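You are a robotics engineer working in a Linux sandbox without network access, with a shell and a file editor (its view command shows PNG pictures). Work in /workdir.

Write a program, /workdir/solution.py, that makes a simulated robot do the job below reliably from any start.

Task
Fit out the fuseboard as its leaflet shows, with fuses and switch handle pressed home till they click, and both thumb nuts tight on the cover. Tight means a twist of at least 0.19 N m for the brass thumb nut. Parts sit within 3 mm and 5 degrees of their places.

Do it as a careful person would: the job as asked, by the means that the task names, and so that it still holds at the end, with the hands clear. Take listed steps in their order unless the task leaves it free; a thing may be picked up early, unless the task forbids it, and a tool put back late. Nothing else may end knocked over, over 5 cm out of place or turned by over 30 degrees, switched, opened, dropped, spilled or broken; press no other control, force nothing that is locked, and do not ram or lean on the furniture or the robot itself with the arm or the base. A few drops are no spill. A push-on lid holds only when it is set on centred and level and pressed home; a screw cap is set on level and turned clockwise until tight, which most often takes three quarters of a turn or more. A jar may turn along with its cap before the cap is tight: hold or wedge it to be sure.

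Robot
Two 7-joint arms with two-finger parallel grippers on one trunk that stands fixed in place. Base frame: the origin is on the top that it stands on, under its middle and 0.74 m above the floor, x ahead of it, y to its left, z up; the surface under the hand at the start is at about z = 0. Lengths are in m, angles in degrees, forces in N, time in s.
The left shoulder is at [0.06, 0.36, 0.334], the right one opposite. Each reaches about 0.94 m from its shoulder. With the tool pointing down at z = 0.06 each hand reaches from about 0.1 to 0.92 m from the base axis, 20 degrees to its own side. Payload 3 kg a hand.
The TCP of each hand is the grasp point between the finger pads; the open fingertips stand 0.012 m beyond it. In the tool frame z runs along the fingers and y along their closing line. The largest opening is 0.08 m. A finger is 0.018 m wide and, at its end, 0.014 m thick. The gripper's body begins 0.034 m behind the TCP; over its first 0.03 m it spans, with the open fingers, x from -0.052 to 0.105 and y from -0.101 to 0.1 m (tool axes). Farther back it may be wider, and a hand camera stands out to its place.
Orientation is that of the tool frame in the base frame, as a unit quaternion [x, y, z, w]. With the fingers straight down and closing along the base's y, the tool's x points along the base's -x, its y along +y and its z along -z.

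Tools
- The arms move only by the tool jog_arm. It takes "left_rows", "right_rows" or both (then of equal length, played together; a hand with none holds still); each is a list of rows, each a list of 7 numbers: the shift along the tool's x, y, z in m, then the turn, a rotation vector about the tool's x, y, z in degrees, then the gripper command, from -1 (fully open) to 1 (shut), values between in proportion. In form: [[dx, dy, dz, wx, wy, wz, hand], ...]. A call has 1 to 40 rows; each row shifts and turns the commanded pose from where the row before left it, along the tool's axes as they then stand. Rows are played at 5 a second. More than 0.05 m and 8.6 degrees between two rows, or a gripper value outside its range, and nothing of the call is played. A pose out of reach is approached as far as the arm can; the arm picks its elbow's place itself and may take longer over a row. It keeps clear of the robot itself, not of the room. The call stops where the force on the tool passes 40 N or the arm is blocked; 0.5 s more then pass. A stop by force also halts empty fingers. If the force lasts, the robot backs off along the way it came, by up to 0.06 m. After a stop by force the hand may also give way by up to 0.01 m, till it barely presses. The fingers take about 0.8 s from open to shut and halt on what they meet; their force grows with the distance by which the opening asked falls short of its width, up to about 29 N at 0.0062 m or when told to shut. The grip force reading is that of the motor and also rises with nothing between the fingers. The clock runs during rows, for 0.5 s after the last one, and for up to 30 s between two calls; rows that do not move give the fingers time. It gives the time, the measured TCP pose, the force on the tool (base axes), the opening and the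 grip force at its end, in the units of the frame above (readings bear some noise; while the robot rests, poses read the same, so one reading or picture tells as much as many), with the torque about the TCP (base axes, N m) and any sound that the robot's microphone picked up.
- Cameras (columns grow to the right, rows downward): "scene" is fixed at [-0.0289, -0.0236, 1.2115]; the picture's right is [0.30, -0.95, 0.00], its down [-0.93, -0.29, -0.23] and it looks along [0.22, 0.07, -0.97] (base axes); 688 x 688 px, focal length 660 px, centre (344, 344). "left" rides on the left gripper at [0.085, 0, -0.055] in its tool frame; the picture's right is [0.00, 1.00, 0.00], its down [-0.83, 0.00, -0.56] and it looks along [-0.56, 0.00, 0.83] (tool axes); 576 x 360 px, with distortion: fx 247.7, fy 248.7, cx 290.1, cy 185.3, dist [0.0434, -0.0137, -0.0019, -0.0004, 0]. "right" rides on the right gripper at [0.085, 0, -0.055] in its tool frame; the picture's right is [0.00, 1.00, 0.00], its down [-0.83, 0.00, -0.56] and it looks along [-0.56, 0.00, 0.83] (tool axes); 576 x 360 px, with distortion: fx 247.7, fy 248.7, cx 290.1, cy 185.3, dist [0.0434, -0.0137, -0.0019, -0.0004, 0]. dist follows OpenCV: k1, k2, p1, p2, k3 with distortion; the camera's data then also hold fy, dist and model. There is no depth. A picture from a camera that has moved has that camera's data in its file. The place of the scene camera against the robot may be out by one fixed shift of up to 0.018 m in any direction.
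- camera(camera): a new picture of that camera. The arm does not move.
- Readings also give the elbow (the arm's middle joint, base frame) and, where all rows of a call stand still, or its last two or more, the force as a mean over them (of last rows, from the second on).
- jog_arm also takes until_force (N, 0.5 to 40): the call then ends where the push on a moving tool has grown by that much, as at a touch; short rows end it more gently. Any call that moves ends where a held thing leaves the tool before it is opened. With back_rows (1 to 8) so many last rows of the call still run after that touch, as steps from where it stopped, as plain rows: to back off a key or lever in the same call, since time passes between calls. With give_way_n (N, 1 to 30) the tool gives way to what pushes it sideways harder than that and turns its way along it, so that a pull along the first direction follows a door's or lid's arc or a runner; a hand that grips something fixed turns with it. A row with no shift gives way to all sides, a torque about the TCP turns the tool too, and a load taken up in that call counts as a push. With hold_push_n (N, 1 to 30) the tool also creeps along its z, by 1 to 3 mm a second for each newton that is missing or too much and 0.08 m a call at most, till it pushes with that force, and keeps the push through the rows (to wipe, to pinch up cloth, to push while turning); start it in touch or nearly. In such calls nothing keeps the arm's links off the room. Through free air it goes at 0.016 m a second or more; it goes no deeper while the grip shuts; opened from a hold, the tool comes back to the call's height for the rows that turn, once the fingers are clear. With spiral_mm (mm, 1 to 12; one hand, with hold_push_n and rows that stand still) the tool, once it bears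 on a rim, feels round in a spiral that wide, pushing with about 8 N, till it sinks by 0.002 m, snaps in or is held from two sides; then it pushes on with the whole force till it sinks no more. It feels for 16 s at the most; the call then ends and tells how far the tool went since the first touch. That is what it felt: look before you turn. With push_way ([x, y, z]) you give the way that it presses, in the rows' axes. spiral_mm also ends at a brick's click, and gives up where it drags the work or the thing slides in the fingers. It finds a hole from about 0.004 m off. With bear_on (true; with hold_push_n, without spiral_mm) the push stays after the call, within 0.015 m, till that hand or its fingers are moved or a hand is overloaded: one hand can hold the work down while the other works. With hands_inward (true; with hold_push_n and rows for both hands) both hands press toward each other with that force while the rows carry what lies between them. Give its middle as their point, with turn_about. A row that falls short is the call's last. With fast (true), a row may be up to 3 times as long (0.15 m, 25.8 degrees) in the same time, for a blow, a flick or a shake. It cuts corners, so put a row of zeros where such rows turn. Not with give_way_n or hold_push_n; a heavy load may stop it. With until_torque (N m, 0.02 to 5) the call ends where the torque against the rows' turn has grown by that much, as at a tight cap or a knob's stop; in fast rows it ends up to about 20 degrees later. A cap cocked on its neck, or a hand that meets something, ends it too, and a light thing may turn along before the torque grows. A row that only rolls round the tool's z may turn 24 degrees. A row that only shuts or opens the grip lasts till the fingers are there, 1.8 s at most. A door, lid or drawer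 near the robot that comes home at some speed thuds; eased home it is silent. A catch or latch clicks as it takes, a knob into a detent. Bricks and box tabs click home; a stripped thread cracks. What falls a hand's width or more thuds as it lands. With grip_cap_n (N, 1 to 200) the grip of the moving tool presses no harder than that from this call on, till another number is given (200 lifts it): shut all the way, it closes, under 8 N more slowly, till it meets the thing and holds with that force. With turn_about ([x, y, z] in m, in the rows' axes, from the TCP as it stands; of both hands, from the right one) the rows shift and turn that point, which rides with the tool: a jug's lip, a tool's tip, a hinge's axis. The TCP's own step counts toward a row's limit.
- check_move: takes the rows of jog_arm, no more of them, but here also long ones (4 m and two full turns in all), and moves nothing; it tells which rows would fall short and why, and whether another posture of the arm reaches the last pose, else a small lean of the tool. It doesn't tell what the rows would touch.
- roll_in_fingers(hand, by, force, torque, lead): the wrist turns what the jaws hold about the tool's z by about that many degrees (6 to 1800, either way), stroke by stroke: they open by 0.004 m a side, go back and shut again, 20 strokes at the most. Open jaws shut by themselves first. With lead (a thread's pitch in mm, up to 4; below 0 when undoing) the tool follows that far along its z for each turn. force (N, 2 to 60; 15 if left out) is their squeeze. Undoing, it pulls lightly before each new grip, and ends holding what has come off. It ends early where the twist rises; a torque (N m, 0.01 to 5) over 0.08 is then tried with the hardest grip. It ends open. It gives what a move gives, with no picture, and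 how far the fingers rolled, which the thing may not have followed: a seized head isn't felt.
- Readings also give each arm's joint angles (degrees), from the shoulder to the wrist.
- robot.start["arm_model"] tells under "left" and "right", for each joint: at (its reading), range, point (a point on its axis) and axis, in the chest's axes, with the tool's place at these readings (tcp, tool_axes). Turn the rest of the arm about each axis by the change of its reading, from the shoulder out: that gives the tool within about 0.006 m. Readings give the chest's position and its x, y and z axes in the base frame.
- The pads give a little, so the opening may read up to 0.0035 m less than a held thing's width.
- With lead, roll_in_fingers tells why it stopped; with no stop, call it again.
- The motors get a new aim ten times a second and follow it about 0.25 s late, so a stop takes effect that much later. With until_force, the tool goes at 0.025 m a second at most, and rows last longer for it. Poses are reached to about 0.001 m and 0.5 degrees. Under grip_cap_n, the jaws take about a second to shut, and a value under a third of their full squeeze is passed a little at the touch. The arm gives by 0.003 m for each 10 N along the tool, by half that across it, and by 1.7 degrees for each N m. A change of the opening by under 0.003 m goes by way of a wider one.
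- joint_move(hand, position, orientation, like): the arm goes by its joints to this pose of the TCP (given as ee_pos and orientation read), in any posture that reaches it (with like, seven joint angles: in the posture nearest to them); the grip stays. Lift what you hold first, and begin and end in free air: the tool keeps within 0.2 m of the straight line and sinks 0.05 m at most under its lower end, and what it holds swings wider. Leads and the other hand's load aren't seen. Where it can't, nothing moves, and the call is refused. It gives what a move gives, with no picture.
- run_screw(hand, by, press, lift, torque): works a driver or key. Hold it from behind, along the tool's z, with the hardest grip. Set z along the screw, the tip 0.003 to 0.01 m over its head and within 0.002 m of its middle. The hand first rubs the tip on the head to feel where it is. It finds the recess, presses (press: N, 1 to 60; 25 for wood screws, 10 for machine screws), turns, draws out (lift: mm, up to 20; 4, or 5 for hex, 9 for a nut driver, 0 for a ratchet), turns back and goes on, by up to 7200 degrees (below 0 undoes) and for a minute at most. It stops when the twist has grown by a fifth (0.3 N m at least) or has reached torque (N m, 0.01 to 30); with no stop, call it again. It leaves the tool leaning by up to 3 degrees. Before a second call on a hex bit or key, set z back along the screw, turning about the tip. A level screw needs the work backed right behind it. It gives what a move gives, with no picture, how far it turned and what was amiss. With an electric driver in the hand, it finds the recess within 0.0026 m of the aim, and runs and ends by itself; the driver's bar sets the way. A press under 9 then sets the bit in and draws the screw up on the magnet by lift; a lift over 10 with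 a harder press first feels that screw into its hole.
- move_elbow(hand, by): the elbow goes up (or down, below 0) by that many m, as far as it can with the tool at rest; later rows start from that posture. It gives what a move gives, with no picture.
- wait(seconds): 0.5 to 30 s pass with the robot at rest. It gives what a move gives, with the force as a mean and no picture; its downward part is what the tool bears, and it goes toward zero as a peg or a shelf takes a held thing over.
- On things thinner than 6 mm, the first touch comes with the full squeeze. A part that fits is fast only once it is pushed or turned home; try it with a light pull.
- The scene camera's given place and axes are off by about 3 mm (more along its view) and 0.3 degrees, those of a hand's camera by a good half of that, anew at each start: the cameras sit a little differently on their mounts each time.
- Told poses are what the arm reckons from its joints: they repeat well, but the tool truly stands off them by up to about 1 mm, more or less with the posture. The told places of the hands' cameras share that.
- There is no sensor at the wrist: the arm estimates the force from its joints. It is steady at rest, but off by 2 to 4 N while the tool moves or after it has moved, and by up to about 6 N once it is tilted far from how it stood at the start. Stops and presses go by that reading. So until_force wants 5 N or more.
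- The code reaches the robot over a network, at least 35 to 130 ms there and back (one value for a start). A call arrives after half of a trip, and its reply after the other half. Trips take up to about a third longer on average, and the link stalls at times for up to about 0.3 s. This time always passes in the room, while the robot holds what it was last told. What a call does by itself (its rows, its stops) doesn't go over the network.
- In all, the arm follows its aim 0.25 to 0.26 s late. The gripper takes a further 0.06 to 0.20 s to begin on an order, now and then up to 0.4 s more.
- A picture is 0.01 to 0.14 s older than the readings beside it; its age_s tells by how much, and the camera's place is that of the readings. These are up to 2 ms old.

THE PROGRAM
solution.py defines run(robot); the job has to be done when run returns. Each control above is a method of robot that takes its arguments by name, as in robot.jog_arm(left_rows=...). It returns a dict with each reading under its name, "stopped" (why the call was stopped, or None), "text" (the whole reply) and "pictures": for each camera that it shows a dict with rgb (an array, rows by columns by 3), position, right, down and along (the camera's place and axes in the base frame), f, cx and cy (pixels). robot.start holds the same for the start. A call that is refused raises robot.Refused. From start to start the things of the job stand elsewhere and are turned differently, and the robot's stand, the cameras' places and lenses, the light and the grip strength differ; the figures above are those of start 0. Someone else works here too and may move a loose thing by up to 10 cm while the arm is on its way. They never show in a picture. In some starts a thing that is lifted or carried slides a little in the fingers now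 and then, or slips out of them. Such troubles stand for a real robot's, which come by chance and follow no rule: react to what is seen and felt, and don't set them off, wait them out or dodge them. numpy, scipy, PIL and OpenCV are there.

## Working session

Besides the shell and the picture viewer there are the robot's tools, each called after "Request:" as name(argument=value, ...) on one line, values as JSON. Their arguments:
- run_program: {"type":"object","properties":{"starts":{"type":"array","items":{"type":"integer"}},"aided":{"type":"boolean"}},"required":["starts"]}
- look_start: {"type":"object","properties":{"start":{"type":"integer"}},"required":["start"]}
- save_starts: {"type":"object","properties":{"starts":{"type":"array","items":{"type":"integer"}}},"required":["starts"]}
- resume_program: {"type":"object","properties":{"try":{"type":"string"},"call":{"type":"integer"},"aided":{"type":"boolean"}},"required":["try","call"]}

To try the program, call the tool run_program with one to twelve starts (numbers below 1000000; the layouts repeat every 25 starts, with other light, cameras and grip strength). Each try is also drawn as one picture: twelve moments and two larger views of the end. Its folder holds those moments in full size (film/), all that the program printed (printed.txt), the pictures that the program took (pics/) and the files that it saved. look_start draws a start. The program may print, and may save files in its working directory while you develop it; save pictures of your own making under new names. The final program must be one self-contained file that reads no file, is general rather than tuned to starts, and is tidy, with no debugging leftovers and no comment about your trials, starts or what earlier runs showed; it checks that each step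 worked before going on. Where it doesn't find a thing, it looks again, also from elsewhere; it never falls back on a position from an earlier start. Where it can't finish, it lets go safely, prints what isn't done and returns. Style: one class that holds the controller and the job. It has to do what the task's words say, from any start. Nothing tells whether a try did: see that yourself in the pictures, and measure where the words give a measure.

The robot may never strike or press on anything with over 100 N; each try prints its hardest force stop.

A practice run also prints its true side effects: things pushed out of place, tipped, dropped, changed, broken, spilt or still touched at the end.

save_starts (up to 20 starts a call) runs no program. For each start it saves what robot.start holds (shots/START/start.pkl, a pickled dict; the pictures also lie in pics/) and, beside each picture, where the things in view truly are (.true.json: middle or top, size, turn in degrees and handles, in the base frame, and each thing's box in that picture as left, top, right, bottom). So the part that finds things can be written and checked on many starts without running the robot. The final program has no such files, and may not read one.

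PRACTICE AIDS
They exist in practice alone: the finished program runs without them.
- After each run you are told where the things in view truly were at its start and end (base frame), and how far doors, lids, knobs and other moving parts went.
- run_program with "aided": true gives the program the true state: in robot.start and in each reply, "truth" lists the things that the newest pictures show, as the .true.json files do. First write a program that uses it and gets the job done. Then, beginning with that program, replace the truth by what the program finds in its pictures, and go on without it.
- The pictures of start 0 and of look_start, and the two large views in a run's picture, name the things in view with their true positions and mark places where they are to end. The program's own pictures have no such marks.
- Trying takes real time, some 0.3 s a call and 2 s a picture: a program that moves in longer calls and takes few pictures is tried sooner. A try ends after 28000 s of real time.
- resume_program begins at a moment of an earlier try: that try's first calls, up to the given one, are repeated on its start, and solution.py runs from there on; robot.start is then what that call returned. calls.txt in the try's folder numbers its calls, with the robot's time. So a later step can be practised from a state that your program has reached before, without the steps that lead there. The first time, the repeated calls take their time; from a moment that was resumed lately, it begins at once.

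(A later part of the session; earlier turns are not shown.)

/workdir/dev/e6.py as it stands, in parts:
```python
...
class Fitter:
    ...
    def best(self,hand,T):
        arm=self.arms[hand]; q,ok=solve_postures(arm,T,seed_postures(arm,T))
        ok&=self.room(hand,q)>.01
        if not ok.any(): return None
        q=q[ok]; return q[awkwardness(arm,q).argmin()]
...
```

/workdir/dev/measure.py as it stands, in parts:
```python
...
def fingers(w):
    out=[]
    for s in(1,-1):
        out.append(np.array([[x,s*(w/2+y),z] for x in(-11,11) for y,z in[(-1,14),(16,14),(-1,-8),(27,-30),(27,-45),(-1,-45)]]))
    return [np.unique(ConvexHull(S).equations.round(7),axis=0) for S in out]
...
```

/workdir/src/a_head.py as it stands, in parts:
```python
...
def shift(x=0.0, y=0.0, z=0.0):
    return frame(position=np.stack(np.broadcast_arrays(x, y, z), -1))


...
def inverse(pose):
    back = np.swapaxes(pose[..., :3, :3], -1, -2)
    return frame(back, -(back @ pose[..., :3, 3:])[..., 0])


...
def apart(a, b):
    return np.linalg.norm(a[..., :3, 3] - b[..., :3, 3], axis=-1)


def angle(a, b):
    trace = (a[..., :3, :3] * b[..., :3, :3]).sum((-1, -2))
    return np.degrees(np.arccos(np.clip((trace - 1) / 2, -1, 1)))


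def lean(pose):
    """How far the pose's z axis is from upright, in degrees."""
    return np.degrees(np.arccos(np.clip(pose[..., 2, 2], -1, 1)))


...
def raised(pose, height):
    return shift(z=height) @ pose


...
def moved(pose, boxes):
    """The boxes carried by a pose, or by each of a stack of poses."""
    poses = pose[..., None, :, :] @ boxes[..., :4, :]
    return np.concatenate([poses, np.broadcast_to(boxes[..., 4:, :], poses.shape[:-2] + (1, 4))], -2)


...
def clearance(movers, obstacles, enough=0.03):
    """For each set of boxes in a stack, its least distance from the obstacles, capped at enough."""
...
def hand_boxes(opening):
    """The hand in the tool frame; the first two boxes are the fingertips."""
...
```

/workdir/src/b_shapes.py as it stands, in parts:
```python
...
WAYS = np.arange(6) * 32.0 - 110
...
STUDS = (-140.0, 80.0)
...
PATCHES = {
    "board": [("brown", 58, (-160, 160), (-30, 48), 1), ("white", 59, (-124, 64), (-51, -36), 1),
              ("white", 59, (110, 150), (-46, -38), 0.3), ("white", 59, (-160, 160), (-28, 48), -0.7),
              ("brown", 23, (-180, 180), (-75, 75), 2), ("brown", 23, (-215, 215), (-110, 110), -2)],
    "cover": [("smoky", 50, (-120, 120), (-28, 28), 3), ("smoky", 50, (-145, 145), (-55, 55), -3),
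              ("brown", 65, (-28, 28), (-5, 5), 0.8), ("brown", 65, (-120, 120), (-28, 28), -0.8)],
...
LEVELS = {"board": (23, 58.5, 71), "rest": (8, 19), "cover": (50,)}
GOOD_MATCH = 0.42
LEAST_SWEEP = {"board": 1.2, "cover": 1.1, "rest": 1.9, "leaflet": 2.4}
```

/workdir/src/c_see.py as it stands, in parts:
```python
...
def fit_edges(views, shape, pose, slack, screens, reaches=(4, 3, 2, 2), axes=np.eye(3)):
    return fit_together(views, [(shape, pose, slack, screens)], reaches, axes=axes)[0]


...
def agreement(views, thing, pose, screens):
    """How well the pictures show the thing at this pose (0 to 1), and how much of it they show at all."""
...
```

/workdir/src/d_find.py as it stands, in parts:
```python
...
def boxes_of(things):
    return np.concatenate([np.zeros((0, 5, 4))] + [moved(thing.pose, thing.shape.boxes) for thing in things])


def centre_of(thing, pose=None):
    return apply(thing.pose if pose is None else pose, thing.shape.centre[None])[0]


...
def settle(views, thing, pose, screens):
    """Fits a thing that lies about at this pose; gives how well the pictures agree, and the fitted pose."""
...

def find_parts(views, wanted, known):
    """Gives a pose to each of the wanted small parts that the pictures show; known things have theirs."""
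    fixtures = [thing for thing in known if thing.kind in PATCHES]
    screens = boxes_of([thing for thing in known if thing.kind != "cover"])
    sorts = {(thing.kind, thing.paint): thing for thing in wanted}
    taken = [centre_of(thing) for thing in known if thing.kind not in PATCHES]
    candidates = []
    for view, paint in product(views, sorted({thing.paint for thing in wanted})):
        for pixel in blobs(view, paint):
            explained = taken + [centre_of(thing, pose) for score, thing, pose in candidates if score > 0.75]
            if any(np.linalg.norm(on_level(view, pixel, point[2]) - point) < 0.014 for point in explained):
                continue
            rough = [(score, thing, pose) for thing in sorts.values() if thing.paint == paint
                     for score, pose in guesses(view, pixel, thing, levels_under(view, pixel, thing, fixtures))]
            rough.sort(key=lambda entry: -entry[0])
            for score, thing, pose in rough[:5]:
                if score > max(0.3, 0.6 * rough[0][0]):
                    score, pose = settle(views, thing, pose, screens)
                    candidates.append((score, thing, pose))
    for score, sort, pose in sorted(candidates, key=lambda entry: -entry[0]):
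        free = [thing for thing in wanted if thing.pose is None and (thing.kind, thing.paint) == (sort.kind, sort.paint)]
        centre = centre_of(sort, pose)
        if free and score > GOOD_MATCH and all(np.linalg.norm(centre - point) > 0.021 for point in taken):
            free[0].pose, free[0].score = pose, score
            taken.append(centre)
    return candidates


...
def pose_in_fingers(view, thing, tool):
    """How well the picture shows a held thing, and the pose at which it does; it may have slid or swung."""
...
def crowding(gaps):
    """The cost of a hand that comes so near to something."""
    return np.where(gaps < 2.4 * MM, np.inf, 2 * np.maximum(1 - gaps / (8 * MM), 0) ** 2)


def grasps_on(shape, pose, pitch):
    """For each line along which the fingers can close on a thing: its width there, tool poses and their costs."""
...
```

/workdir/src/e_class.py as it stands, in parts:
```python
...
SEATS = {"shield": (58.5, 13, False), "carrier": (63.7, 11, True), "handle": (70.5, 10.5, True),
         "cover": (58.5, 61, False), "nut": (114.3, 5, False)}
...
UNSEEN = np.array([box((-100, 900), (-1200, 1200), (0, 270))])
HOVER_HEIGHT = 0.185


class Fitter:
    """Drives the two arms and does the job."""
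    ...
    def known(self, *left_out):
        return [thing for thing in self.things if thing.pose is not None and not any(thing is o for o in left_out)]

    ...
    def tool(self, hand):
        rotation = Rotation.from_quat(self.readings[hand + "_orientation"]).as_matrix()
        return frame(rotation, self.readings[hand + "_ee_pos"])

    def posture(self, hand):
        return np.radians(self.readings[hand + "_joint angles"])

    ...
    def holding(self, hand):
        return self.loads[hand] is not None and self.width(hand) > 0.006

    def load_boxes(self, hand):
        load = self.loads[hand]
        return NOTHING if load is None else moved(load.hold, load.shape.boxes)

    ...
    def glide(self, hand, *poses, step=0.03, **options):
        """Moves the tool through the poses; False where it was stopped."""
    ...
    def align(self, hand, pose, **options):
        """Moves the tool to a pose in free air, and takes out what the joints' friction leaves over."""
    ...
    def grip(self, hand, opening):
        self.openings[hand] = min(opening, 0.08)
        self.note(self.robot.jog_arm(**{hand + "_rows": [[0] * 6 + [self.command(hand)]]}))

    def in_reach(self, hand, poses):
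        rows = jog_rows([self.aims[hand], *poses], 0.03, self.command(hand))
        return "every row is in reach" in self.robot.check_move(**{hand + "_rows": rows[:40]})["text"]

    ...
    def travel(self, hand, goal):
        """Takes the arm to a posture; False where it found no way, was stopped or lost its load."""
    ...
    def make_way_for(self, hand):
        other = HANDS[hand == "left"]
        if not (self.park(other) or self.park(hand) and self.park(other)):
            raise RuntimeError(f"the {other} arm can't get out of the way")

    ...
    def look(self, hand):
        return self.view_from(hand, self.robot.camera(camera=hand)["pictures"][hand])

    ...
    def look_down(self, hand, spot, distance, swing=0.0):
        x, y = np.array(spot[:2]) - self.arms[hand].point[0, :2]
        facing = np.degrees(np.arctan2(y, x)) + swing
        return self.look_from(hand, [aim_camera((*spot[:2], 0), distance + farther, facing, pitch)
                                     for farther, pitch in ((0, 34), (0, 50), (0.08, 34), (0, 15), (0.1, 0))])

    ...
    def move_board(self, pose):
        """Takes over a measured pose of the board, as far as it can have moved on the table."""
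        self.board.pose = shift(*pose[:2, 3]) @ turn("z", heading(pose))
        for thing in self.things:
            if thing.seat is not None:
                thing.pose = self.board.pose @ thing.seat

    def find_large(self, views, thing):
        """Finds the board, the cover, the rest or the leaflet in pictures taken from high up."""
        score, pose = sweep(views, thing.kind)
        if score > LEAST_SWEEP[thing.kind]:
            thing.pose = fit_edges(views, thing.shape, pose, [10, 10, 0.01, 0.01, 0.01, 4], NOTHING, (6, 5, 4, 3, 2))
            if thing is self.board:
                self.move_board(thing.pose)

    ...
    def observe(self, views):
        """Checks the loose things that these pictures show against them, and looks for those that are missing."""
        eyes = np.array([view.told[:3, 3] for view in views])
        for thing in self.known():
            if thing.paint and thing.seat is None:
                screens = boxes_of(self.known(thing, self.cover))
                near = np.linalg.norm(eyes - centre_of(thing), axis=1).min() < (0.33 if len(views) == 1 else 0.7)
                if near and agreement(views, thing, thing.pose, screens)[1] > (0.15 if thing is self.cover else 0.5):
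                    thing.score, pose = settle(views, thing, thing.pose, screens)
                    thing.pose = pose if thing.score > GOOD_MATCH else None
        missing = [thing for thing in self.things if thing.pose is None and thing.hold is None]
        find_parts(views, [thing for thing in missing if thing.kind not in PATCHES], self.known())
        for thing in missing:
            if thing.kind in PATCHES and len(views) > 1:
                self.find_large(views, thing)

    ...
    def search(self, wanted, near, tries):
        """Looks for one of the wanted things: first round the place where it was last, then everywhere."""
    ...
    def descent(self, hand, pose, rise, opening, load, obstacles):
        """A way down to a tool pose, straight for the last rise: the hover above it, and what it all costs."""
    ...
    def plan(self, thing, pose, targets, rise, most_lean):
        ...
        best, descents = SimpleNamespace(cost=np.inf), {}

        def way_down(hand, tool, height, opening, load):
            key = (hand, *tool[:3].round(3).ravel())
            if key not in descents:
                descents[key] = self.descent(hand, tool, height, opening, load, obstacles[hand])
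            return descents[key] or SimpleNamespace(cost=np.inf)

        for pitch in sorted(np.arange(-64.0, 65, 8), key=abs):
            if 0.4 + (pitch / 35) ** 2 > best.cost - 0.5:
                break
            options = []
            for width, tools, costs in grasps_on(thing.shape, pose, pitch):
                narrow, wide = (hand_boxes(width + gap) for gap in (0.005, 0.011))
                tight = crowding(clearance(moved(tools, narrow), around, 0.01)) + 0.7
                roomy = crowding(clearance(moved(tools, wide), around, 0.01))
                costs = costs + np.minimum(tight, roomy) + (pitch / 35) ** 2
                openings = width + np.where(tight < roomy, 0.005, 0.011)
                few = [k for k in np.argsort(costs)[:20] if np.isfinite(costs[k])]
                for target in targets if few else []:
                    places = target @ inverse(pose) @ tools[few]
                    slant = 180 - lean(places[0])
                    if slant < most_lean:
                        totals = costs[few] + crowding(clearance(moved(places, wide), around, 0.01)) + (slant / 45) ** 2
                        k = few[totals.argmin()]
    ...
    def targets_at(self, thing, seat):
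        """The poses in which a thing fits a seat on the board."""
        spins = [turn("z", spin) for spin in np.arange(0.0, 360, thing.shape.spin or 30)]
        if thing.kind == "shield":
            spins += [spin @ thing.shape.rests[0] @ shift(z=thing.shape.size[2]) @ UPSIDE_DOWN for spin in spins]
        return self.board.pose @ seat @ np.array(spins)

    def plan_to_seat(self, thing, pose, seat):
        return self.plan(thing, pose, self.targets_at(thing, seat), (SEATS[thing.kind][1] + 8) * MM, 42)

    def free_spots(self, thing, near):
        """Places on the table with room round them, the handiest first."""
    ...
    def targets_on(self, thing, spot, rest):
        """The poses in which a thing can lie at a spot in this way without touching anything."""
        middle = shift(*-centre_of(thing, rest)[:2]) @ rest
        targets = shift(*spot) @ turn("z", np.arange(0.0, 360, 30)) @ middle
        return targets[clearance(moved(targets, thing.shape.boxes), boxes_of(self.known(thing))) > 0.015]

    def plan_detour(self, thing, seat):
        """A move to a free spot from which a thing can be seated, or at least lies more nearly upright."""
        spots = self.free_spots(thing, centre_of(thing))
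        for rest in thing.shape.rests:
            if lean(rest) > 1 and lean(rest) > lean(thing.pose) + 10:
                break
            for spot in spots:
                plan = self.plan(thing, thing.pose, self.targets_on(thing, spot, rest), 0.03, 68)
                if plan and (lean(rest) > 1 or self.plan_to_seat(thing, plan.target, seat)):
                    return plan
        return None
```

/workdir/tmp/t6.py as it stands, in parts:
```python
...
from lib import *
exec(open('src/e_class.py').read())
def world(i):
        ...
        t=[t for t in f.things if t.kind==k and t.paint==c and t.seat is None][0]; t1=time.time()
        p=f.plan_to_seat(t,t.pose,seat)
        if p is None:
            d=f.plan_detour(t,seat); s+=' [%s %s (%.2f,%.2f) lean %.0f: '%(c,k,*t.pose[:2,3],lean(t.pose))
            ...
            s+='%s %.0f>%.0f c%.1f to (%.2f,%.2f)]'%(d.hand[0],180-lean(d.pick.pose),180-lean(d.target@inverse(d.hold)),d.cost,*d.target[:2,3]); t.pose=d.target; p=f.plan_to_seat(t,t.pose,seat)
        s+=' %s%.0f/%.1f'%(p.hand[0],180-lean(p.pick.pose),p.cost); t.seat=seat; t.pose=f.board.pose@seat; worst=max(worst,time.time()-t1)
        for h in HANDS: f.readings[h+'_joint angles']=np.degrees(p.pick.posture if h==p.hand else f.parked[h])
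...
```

```bash
cd /workdir; cat > tmp/t7.py <<'E'
import sys; sys.path.insert(0,'dev'); sys.path.insert(0,'tmp')
from t6 import *
sh=SHAPES['carrier']
for rest in sh.rests[1:3]:
  pose=shift(.4,0)@rest; print('rest lean',lean(rest))
  for pitch in np.arange(-68.,69,4):
    for width,tools,costs in grasps_on(sh,pose,pitch):
        places=shift(.4,0)@inverse(pose)@tools; sl=180-lean(places[0])
        if sl>75: continue
        h=hand_boxes(width+.011); g1=clearance(moved(tools,h),TABLE); g2=clearance(moved(places,h),TABLE); c=costs+crowding(g1)+crowding(g2); k=c.argmin() if np.isfinite(c).any() else np.minimum(g1,g2).argmax()
        print(pitch,'w %.0f slant %.0f n %d cost %.1f (%.1f) gaps %.1f %.1f'%(width*1e3,sl,len(tools),c[k],costs[k],g1[k]*1e3,g2[k]*1e3),(inverse(pose)@tools[k])[:3,3]*1e3)
E
python tmp/t7.py
```

```text
rest lean 97.0
-68.0 w 41 slant 29 n 42 cost inf (3.4) gaps -53.4 20.7 [-13.689   0.     35.532]
-64.0 w 41 slant 33 n 37 cost inf (3.7) gaps -45.4 19.6 [-14.084   0.     34.562]
-60.0 w 41 slant 37 n 36 cost inf (3.0) gaps -38.9 21.6 [-12.916   0.     36.571]
-56.0 w 41 slant 41 n 33 cost inf (3.4) gaps -30.2 20.7 [-13.385   0.     35.652]
-52.0 w 41 slant 45 n 34 cost inf (2.5) gaps -24.4 23.0 [-12.728   0.     37.885]
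-48.0 w 41 slant 49 n 32 cost inf (2.8) gaps -16.9 22.3 [-13.289   0.     36.977]
-44.0 w 41 slant 53 n 32 cost inf (3.1) gaps -9.2 21.0 [-13.785   0.     36.031]
-40.0 w 41 slant 57 n 34 cost inf (3.4) gaps -1.5 15.4 [-14.214   0.     35.054]
-36.0 w 41 slant 61 n 33 cost 3.0 (2.6) gaps 4.6 12.5 [-13.119   0.     36.672]
-32.0 w 41 slant 65 n 34 cost 2.2 (1.6) gaps 3.8 8.7 [-9.608  0.    37.19 ]
-28.0 w 41 slant 69 n 36 cost 2.5 (1.7) gaps 3.1 6.5 [-9.053  0.    39.302]
-24.0 w 41 slant 73 n 36 cost 3.2 (2.4) gaps 4.2 5.1 [-10.279   0.     41.954]
24.0 w 41 slant 73 n 36 cost inf (2.4) gaps 4.2 -43.3 [-10.279   0.     41.954]
28.0 w 41 slant 69 n 36 cost inf (2.3) gaps 3.0 -35.6 [-9.378  0.    42.64 ]
32.0 w 41 slant 65 n 34 cost inf (2.2) gaps 1.8 -27.5 [-8.432  0.    43.262]
36.0 w 41 slant 61 n 33 cost inf (2.2) gaps 0.7 -19.2 [-7.444  0.    43.817]
40.0 w 41 slant 57 n 34 cost inf (2.1) gaps -0.3 -10.6 [-6.42   0.    44.301]
44.0 w 41 slant 53 n 32 cost inf (2.0) gaps -1.3 -3.1 [-5.365  0.    44.712]
48.0 w 41 slant 49 n 32 cost inf (2.0) gaps 1.0 2.8 [-7.384  0.    43.769]
52.0 w 41 slant 45 n 34 cost 2.3 (1.9) gaps 4.9 6.0 [-10.607   0.     40.007]
56.0 w 41 slant 41 n 33 cost 3.3 (2.3) gaps 2.5 11.9 [-12.105   0.     38.752]
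60.0 w 41 slant 37 n 36 cost inf (3.0) gaps -1.0 17.0 [-12.916   0.     36.571]
64.0 w 41 slant 33 n 37 cost inf (3.7) gaps -4.0 19.6 [-14.084   0.     34.562]
68.0 w 41 slant 29 n 42 cost inf (3.4) gaps -8.8 20.7 [-13.689   0.     35.532]
rest lean 95.0
-68.0 w 18 slant 27 n 50 cost inf (7.9) gaps -40.3 26.6 [ 0.    16.191 41.352]
-64.0 w 18 slant 31 n 47 cost inf (8.2) gaps -31.9 25.3 [ 0.    16.985 40.194]
-60.0 w 18 slant 35 n 45 cost inf (8.7) gaps -23.2 24.0 [ 0.    17.697 38.983]
-56.0 w 18 slant 39 n 45 cost inf (9.1) gaps -14.3 22.7 [ 0.    18.322 37.725]
-52.0 w 18 slant 43 n 43 cost inf (9.3) gaps -6.9 21.5 [ 0.    18.858 36.426]
-48.0 w 18 slant 47 n 41 cost inf (7.7) gaps -1.8 22.5 [ 0.    17.256 37.288]
-44.0 w 18 slant 51 n 42 cost 6.6 (5.8) gaps 2.7 22.9 [ 0.    14.711 37.452]
-40.0 w 18 slant 55 n 41 cost 2.5 (1.8) gaps 3.2 21.4 [ 0.     8.109 38.74 ]
-36.0 w 18 slant 59 n 42 cost 0.8 (0.6) gaps 5.8 16.5 [ 0.     3.339 38.406]
-32.0 w 18 slant 63 n 42 cost 0.6 (0.6) gaps 7.9 11.1 [ 0.     2.622 37.47 ]
-28.0 w 18 slant 67 n 44 cost 0.6 (0.5) gaps 8.6 6.6 [ 0.     3.179 37.267]
-24.0 w 18 slant 71 n 44 cost 1.3 (1.1) gaps 8.2 5.0 [ 0.     2.743 39.863]
-20.0 w 18 slant 75 n 45 cost 4.8 (3.9) gaps 16.2 2.7 [ 0.    10.711 41.587]
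20.0 w 18 slant 75 n 45 cost inf (7.0) gaps 20.5 -45.9 [ 0.    15.057 42.752]
24.0 w 18 slant 71 n 44 cost inf (6.3) gaps 19.1 -38.0 [ 0.    14.089 43.77 ]
28.0 w 18 slant 67 n 44 cost inf (5.8) gaps 17.8 -29.8 [ 0.    13.053 44.718]
32.0 w 18 slant 63 n 42 cost inf (4.2) gaps 15.3 -22.0 [ 0.    10.616 44.91 ]
36.0 w 18 slant 59 n 42 cost inf (2.9) gaps 12.8 -14.1 [ 0.     8.222 44.84 ]
40.0 w 18 slant 55 n 41 cost inf (4.7) gaps 15.9 -6.4 [ 0.    11.303 44.639]
44.0 w 18 slant 51 n 42 cost inf (4.0) gaps 14.9 1.0 [ 0.    10.213 45.391]
48.0 w 18 slant 47 n 41 cost 1.6 (1.0) gaps 8.8 3.4 [ 0.     3.587 40.949]
52.0 w 18 slant 43 n 43 cost 0.7 (0.7) gaps 7.3 9.7 [ 0.     1.75  40.074]
56.0 w 18 slant 39 n 45 cost 0.8 (0.7) gaps 5.9 16.3 [ 0.     4.276 39.448]
60.0 w 18 slant 35 n 45 cost 1.9 (1.1) gaps 3.2 22.2 [ 0.     6.023 38.001]
64.0 w 18 slant 31 n 47 cost 4.4 (3.5) gaps 2.8 25.8 [ 0.    10.297 40.712]
68.0 w 18 slant 27 n 50 cost 7.5 (6.6) gaps 2.6 22.6 [ 0.    14.148 37.343]
```

```bash
cd /workdir; python - <<'E'
s=open('src/e_class.py').read()
s=s.replace('''        for pitch in sorted(np.arange(-64.0, 65, 8), key=abs):
            if 0.4 + (pitch / 35) ** 2 > best.cost - 0.5:
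                break''','''        for pitch in sorted({0.0, *np.outer([1, -1], [10, 20, 28, 33, 40, 48, 52, 56]).ravel()}, key=abs):
            if abs(pitch) / 20 + 0.5 > best.cost:
                break''')
s=s.replace("costs = costs + np.minimum(tight, roomy) + (pitch / 35) ** 2","costs = costs + np.minimum(tight, roomy) + abs(pitch) / 20")
s=s.replace('''        eyes = np.array([view.told[:3, 3] for view in views])
''','''        eyes, doubtful = np.array([view.told[:3, 3] for view in views]), []
''')
s=s.replace('''                    thing.score, pose = settle(views, thing, thing.pose, screens)
                    thing.pose = pose if thing.score > GOOD_MATCH else None
''','''                    thing.score, thing.pose = settle(views, thing, thing.pose, screens)
                    if thing.score < (0.25 if thing is self.cover else SURE_MATCH):
                        doubtful.append((thing.score, thing, thing.pose))
                        thing.pose = None
''')
s=s.replace("if thing.kind not in PATCHES], self.known())","if thing.kind not in PATCHES], self.known(), doubtful)")
s+='''
    def way_to(self, hand, targets, rise):
        """Carries the load to a hover above the handiest of the targets; gives that descent, or None."""
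        thing, ways = self.loads[hand], []
        opening, obstacles = self.width(hand) + 0.011, self.obstacles(hand)
        places = targets @ inverse(thing.hold)
        for target, place, cost in zip(targets, places, crowding(
                clearance(moved(places, hand_boxes(opening)), obstacles, 0.01) + 0.5 * MM)):
            way = np.isfinite(cost) and lean(place) > 110 and self.descent(
                hand, place, rise, opening, self.load_boxes(hand), obstacles)
            if way:
                way.target, way.cost = target, way.cost + cost + 0.1 * abs(way.posture - self.posture(hand)).max()
                ways.append(way)
        for way in sorted(ways, key=lambda way: way.cost):
            if self.travel(hand, way.posture) and self.in_reach(hand, [way.low, way.pose]):
                return way
            if not self.holding(hand):
                break
            self.unreachable.append((hand, way.pose))
        return None

    # ---- handling

    def fetch(self, thing, plan):
        """Picks a thing up; False where it has been moved, is out of reach or isn't in the fingers."""
        hand, pick, planned = plan.hand, plan.pick, thing.pose
        self.make_way_for(hand)
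        self.grip(hand, plan.opening)
        if not (self.travel(hand, pick.posture) and self.in_reach(hand, [pick.low, pick.pose])):
            self.unreachable.append((hand, pick.pose))
            return False
        for height in (0.04, 0.012):
            self.observe([self.look(hand)])
            if thing.pose is None or apart(thing.pose, planned) > 0.008 or angle(thing.pose, planned) > 10:
                break
            grasp = thing.pose @ inverse(plan.hold)
            if clearance(moved(grasp, hand_boxes(plan.opening)), self.obstacles(hand, thing)) < 1 * MM:
                break
            if not (self.glide(hand, raised(grasp, height)) if height > 0.02 else
                    self.align(hand, raised(grasp, height), step=0.005, until_force=9)):
                break
        else:
            if self.glide(hand, grasp, step=0.005, until_force=9) or apart(self.tool(hand), grasp) < 2 * MM:
                self.grip(hand, 0.0)
                if abs(self.width(hand) - plan.width + 1 * MM) < 3 * MM:
                    short = (inverse(self.tool(hand)) @ grasp)[:3, 3]
                    thing.hold, thing.pose, self.loads[hand] = shift(short[0], 0, short[2]) @ plan.hold, None, thing
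                    self.glide(hand, raised(grasp, 0.04), step=0.015)
                    self.glide(hand, pick.hover)
                    return self.holding(hand)
                self.grip(hand, plan.opening)
        self.withdraw(hand, pick)
        return False

    def withdraw(self, hand, way):
        aim = self.aims[hand]
        self.glide(hand, raised(aim, max(0, way.low[2, 3] - aim[2, 3])), way.hover)

    def release(self, hand):
        """Takes the load off the fingers and opens them."""
        self.glide(hand, self.tool(hand))
        self.grip(hand, self.width(hand) + 0.012)
        self.forget_load(hand)

    def forget_load(self, hand):
        if self.loads[hand] is not None:
            self.loads[hand].hold = self.loads[hand] = None

    def measure_load(self, hand):
        """Measures how the load sits in the fingers now, and gives the picture."""
        view, thing = self.look(hand), self.loads[hand]
        score, pose = pose_in_fingers(view, thing, self.tool(hand))
        if score > 0.25:
            thing.hold = inverse(self.tool(hand)) @ pose
        view.screens = np.concatenate([view.screens, moved(self.tool(hand), self.load_boxes(hand))
                                       if thing is not self.cover else NOTHING])
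        return view

    def measure_board(self, view):
        """The board's pose as this picture has it, with the arm's own error; None where it isn't there."""
        screens = boxes_of(self.known(self.board, self.cover))
        pose = fit_edges([view], self.board.shape, self.board.pose, [1.5, 1.5, 1, 0.15, 0.15, 0.4], screens,
                         (5, 4, 3, 2, 2))
        self.board.score = agreement([view], self.board, pose, screens)[0]
        return pose if self.board.score > 0.3 else None

    def set_down(self, hand, targets):
        """Stands the load on the table at one of the targets; False where it is still in the fingers."""
        thing = self.loads[hand]
        way = self.way_to(hand, targets, 0.03)
        if way is None:
            return not self.holding(hand)
        for height in (0.03, -0.5 * MM):
            self.measure_load(hand)
            self.glide(hand, raised(way.target @ inverse(thing.hold), height),
                       **({} if height > 0 else {"step": 0.003, "until_force": 8}))
            if not self.holding(hand):
                self.withdraw(hand, way)
                return True
        self.release(hand)
        thing.pose = way.target
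        self.glide(hand, raised(self.aims[hand], 0.04), step=0.01)
        self.glide(hand, way.hover)
        self.observe([self.look(hand)])
        return True

    def put_aside(self, hand):
        """Stands the load on any free spot, as nearly the way it hangs as it can lie."""
        thing = self.loads[hand]
        hanging = self.tool(hand) @ thing.hold
        for rest in sorted(thing.shape.rests, key=lambda rest: -rest[2, :3] @ hanging[2, :3]):
            for spot in self.free_spots(thing, hanging[:3, 3]):
                if self.set_down(hand, self.targets_on(thing, spot, rest)):
                    return
        raise RuntimeError(f"there is no place to put the {thing.kind} down")

    def press_home(self, hand, goal, clicks):
        """Lowers the load into its seat, where the tool is at the goal; True once it is home."""
        def height():
            return (self.tool(hand) - goal)[2, 3]

        if not clicks:
            for force in (7, 12):
                if not self.glide(hand, raised(goal, -1.5 * MM), step=0.004, until_force=force) or height() < 1.5 * MM:
                    if height() < 1.5 * MM:
                        break
            return height() < 1.5 * MM
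        self.sounds.clear()
        give = (0.15 + 0.15 * goal[2, 2] ** 2) * MM
        self.glide(hand, raised(goal, 3 * MM), step=0.002, until_force=14)
        for force in (13, 19, 25, 28):
            if "snap" in " ".join(self.sounds) or not self.holding(hand) or height() > 8.5 * MM:
                break
            self.glide(hand, raised(goal, height() - force * give), step=0.002)
        return "snap" in " ".join(self.sounds[-1:])

    def insert(self, hand, seat):
        """Fits the load into its seat and lets go of it; False where that didn't come off."""
        thing = self.loads[hand]
        _, entry, clicks = SEATS[thing.kind]
        way = self.way_to(hand, self.targets_at(thing, seat), (entry + 8) * MM)
        if way is None:
            return False
        fitted = inverse(self.board.pose) @ way.target
        for offset in [None, *NUDGES]:
            board = self.measure_board(self.measure_load(hand)) if self.holding(hand) else None
            if board is None:
                self.withdraw(hand, way)
                self.find_board_again(hand)
                return False
            self.move_board(board)
            goal = board @ shift(*np.array(offset or (0, 0)) * MM) @ fitted @ inverse(thing.hold)
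            if clearance(moved(goal, hand_boxes(self.width(hand))), self.obstacles(hand)) < 0.5 * MM:
                break
            if offset is None:
                self.glide(hand, raised(goal, min(0.07, self.aims[hand][2, 3] - goal[2, 3])),
                           raised(goal, (entry + 8) * MM), step=0.02)
                continue
            if self.align(hand, raised(goal, (entry + 2) * MM)) and self.press_home(hand, goal, clicks):
                self.release(hand)
                self.glide(hand, raised(self.aims[hand], 0.045), step=0.015)
                seated = self.is_seated(hand, thing, fitted)
                self.withdraw(hand, way)
                return seated
            self.glide(hand, raised(self.aims[hand], (goal - self.aims[hand])[2, 3] + (entry + 8) * MM), step=0.008)
        self.withdraw(hand, way)
        return False

    def is_seated(self, hand, thing, fitted):
        """Looks whether a thing that was just let go of sits in its place."""
        thing.seat, thing.pose = fitted, self.board.pose @ fitted
        view = self.look(hand)
        board = self.measure_board(view)
        expected = (self.board.pose if board is None else board) @ fitted
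        screens = boxes_of(self.known(thing, self.board))
        pose = fit_edges([view], thing.shape, expected, [1.5, 1.5, 1.5, 1.5, 1.5, 1.5 if thing.shape.spin else 0.01],
                         screens, (5, 4, 3, 2, 2))
        thing.score = agreement([view], thing, pose, screens)[0]
        if thing.score < 0.2 or apart(pose, expected) > 3 * MM or angle(pose, expected) > 5 or "pop" in " ".join(
                self.sounds[-1:]):
            thing.seat, thing.pose = None, pose if thing.score > GOOD_MATCH else None
        return thing.seat is not None

    def find_board_again(self, hand):
        if self.holding(hand):
            self.find_large(sum((self.look_down(hand, centre_of(self.board), 0.45, swing) for swing in (-50, 50)), []),
                            self.board)

    # ---- the steps

    def install(self, kind, paint, x):
        """Brings a loose part of this sort into its seat at x on the board, whatever it takes; gives the part."""
        seat = shift(x * MM, 0, SEATS[kind][0] * MM)
        wanted = [thing for thing in self.things if (thing.kind, thing.paint) == (kind, paint) and thing.seat is None]
        near, searches = None, 0
        for _ in range(12):
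            if all(thing.pose is None for thing in wanted):
                self.search(wanted, near, searches)
                searches += 1
            found = sorted((thing for thing in wanted if thing.pose is not None), key=lambda thing: lean(thing.pose) > 20)
            for planner, thing in product((self.plan_to_seat, self.plan_detour), found):
                plan = planner(thing, thing.pose, seat)
                if plan:
                    break
            else:
                near = centre_of(found[0])
                for thing in found:
                    thing.pose = None
                self.unreachable.clear()
                continue
            hand, near = plan.hand, centre_of(thing)
            if self.fetch(thing, plan):
                if planner == self.plan_detour:
                    self.set_down(hand, plan.target[None])
                elif self.insert(hand, seat) or self.holding(hand) and self.insert(hand, seat):
                    return thing
                near = self.tool(hand)[:3, 3]
            if self.holding(hand):
                self.put_aside(hand)
            if self.loads[hand] is not None:
                print(f"The {paint} {kind} slipped out of the fingers.")
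                near = self.tool(hand)[:3, 3]
                self.forget_load(hand)
        raise RuntimeError(f"the {paint} {kind} can't be seated")

    def steps(self, order):
        """The job as the leaflet lists it: for each step its name, and what does it."""
        parts = [(kind, paint, x) for kind in ("shield", "carrier") for paint, x in zip(order, WAYS)]
        return parts + [("handle", "orange", 130.0), ("cover", "brown", np.mean(STUDS))] + [
            ("nut", "brass", x) for x in STUDS]
'''
s=s.replace("def plan_detour(self, thing, seat):","def plan_detour(self, thing, pose, seat):").replace("spots = self.free_spots(thing, centre_of(thing))","spots = self.free_spots(thing, pose[:3, 3])").replace("lean(rest) > lean(thing.pose) + 10","lean(rest) > lean(pose) + 10").replace("self.plan(thing, thing.pose, self.targets_on","self.plan(thing, pose, self.targets_on")
s=s.replace('''HOVER_HEIGHT = 0.185
''','''HOVER_HEIGHT = 0.185
# Offsets on the board (mm) to try in turn when a part won't go in.
NUDGES = [(0, 0), (0, 0), (1.2, 0), (-1.2, 0), (0, 1), (0, -1), (2.2, 0), (-2.2, 0)]
''')
open('src/e_class.py','w').write(s)
s=open('src/d_find.py').read()
s=s.replace('''def find_parts(views, wanted, known):
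    """Gives a pose to each of the wanted small parts that the pictures show; known things have theirs."""''','''def find_parts(views, wanted, known, hunches=()):
    """Gives a pose to each wanted small part that the pictures show; a hunch is a score, a thing and a pose."""''')
s=s.replace("    candidates = []\n","    candidates = list(hunches)\n")
s=s.replace('''            free[0].pose, free[0].score = pose, score
''','''            thing = min(free, key=lambda thing: thing is not sort)
            thing.pose, thing.score = pose, score
''')
open('src/d_find.py','w').write(s)
s=open('src/b_shapes.py').read()
s=s.replace("GOOD_MATCH = 0.42","GOOD_MATCH, SURE_MATCH = 0.42, 0.58")
open('src/b_shapes.py','w').write(s)
s=open('tmp/t6.py').read()
a=s.index("        p=f.plan_to_seat(t,t.pose,seat)\n        if p"); b=s.index("        s+=' %s%.0f/%.1f'")
s=s[:a]+'''        for n in range(4):
            p=f.plan_to_seat(t,t.pose,seat)
            if p: break
            d=f.plan_detour(t,t.pose,seat); s+=' [%s %s (%.2f,%.2f) lean %.0f: '%(c,k,*t.pose[:2,3],lean(t.pose))
            if d is None: s+='NONE]'; break
            s+='%s %.0f>%.0f c%.1f to (%.2f,%.2f) lean %.0f]'%(d.hand[0],180-lean(d.pick.pose),180-lean(d.target@inverse(d.hold)),d.cost,*d.target[:2,3],lean(d.target)); t.pose=d.target
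        if not p: t.seat=seat; t.pose=f.board.pose@seat; s+=' FAIL'; continue
'''+s[b:]
s=s.replace("s+=' %s%.0f/%.1f'%(p.hand[0],180-lean(p.pick.pose),p.cost)","s+=' %s%.0f'%(p.hand[0],180-lean(p.pick.pose))+('!%.0f'%p.cost)*int(p.cost>3.5)")
open('tmp/t6.py','w').write(s)
E
export OMP_NUM_THREADS=1 OPENBLAS_NUM_THREADS=1; (python tmp/t6.py $(seq 0 11) > tmp/o1.txt 2>&1 & python tmp/t6.py $(seq 12 24) > tmp/o2.txt 2>&1; wait); cat tmp/o1.txt tmp/o2.txt
```

```text
 0 r0 l10 r0 r10 l0 r0 [red carrier (0.21,0.39) lean 0: r 33>33 c3.2 to (0.43,0.00) lean 0] r0 r0 l10 l10 l10 r0 l20 l0 r0 r0 18s/5
 1 r10 [blue shield (0.14,-0.02) lean 0: l 0>0 c2.4 to (0.40,-0.30) lean 0] r0 r0 l0 [white shield (0.50,-0.09) lean 0: l 0>0 c1.7 to (0.43,-0.35) lean 0] l0 l0 r0 r0 r0 l0 r10 [yellow carrier (0.16,0.26) lean 97: NONE] FAIL l0 l0 l10 l0 29s/9
 2 r0 r10!4 r10 [green shield (0.23,-0.50) lean 0: r 28>28 c3.6 to (0.65,0.03) lean 0] l0 l10 r10 r0 l0 r0 l0 l0 [yellow carrier (0.33,0.10) lean 95: NONE] FAIL r28 r0 r0 [brass nut (0.22,-0.32) lean 0: NONE] FAIL 96s/6
 3 r10!4 l0 l0 [green shield (0.21,-0.31) lean 0: l 20>20 c2.7 to (0.43,-0.20) lean 0] l0 r0 r10 r0 [blue carrier (0.20,0.32) lean 0: r 33>33 c4.5 to (0.43,-0.22) lean 0] l0 l0 l10 l0 r10 l10 r0 r0 l0 17s/4
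 4 l10 l0 l0 [green shield (0.20,-0.28) lean 0: l 20>20 c4.5 to (0.43,-0.27) lean 0] l0 [white shield (0.06,-0.20) lean 0: l 10>10 c2.3 to (0.43,-0.27) lean 0] l0 r10 l0 r0 r0 [green carrier (0.10,0.48) lean 97: NONE] FAIL r10 r0 r10 l0 l10 l0 23s/5
 5 r0 r0 r0 l10 l0 r0 l33!4 [blue carrier (0.27,0.37) lean 97: NONE] FAIL l28 l0 l40!5 r0 r0 l0 l10 l0 21s/6
 6 r20!4 r0 l10 l10 r0 r0 r0 r10 l10 [green carrier (0.19,0.41) lean 0: l 48>48 c4.6 to (0.20,-0.02) lean 0] l10 l0 l0 l0 l0 r0 r0 13s/3
 7 l0 l20 r28!11 l0 r0 l0 r10 r33!5 r0 r0 [white carrier (0.19,0.36) lean 0: l 48>48 c5.3 to (0.58,0.28) lean 0] l0 r0 l0 r0 r0 l10 19s/8
 8 r0 r10 r20!4 r0 l0 r0 [red carrier (0.12,0.48) lean 0: l 52>52 c6.2 to (0.38,-0.17) lean 0] r0 r0 l10 l33!4 l0 [yellow carrier (0.17,0.43) lean 0: l 48>48 c5.1 to (0.38,-0.17) lean 0] l0 l0 l0 r10 r0 27s/13
 9 r0 r0 r0 r10 r0 [yellow shield (0.12,-0.07) lean 0: l 10>10 c2.3 to (0.40,-0.22) lean 0] r10 [red carrier (0.28,0.44) lean 97: NONE] FAIL l20 l20 l10 l20 l0 r0 l10 r0 r0 28s/8
10 l10 l0 r0 l0 l0 l0 l10 r10 l0 r0 l0 l33!4 l0 l10 r0 l0 10s/3
11 r0 r20!4 l0 r0 l0 r10 [red carrier (0.17,0.44) lean 0: l 48>48 c5.2 to (0.62,0.25) lean 0] l0 l0 l0 r0 r20 [yellow carrier (0.19,0.31) lean 0: r 28>28 c2.7 to (0.15,0.00) lean 0] l0 l0 l0 l0 l0 14s/3
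12 r0 r0 l20 r0 l0 r0 l0 r28!5 r0 r0 r0 l10 r10 r0 r0 r0 10s/2
13 r0 [blue shield (0.23,-0.32) lean 0: r 52>52 c6.6 to (0.55,-0.37) lean 0] r0 r28!4 r10 l0 l0 l0 r0 l10 l20 r28!4 [yellow carrier (0.21,0.45) lean 0: l 40>40 c4.2 to (0.58,0.30) lean 0] l0 l0 r0 l20 l0 31s/14
14 l10 r0 l0 l0 r20 l20!4 l0 l0 r0 l0 l10 [yellow carrier (0.21,0.11) lean 97: r 0>0 c3.8 to (0.52,0.18) lean 97] l56!7 l0 r0 l0 l0 16s/4
15 l10 r0 r0 [green shield (0.25,-0.31) lean 0: l 0>0 c1.6 to (0.53,-0.02) lean 0] l0 r28!4 r28!4 r0 r0 l10 l0 r28!4 l10 l0 l0 r0 r0 21s/6
16 l0 r40!6 r0 r10 l0 l20!4 r10 l28 r0 r0 r0 r0 r10 r0 l10 r10 22s/8
17 r0 r0 r0 r0 l20!4 r0 l0 r0 l10 [green carrier (0.19,0.48) lean 0: l 40>40 c3.8 to (0.43,-0.20) lean 0] l0 [white carrier (0.37,0.41) lean 97: NONE] FAIL [yellow carrier (0.36,0.50) lean 97: l 10>10 c5.4 to (0.49,-0.18) lean 97] [yellow carrier (0.49,-0.18) lean 97: l 33>64 c7.8 to (0.40,-0.22) lean 0] l0 l0 r0 l0 l10 27s/7
18 r0 r0 l20 r10 r0 r10 l10 r0 l10 [green carrier (0.13,0.47) lean 0: l 48>48 c5.1 to (0.43,-0.20) lean 0] l0 [white carrier (0.17,0.23) lean 0: r 10>10 c1.7 to (0.43,-0.20) lean 0] l0 [yellow carrier (0.20,0.40) lean 0: l 52>52 c5.5 to (0.43,-0.20) lean 0] l0 l0 l0 l10 l0 22s/9
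19 l0 [blue shield (0.20,-0.46) lean 0: r 40>40 c5.0 to (0.45,-0.47) lean 0] r0 r20 [green shield (0.39,-0.33) lean 0: r 10>10 c2.5 to (0.40,-0.42) lean 0] r10 [white shield (0.20,-0.29) lean 0: NONE] FAIL [yellow shield (0.49,-0.23) lean 0: r 10>10 c1.8 to (0.43,-0.45) lean 0] r10 r0 l0 l0 r0 r0 l0 r10 r0 r0 r0 36s/5
20 r10 [blue shield (0.10,-0.04) lean 0: l 33>33 c4.8 to (0.10,-0.12) lean 0] l0 [white shield (0.21,-0.30) lean 0: NONE] FAIL l10 l0 l0 r0 r0 r0 r20 [white carrier (0.10,0.08) lean 0: r 0>0 c0.8 to (0.40,0.25) lean 0] r0 l0 r10 l10 l10 l10 37s/5
21 l20!4 r0 l10 l10 r0 r0 r0 r0 l40!5 l10 r0 [yellow carrier (0.23,0.37) lean 97: NONE] FAIL l0 l10 l10 r10 35s/12
22 [red shield (0.17,-0.47) lean 0: r 48>48 c6.0 to (0.43,-0.12) lean 0] l0 r40!5 r33!4 r28!7 r20!4 l0 [red carrier (0.08,0.07) lean 0: r 20>20 c2.2 to (0.62,0.10) lean 0] l28!5 l0 l0 l0 r20!4 r20 [orange handle (0.53,-0.15) lean 0: r 0>0 c0.5 to (0.58,0.13) lean 0] l0 l0 l0 r10 32s/7
23 l0 r10 l0 r28!4 l0 l10 l0 l10 r0 r0 r20 r0 r10 r0 l0 r28!4 24s/14
24 r0 r0 r10 r10 l0 l20!4 l0 l0 r0 r0 r10 l0 r28!4 r0 r0 l10 19s/6
```

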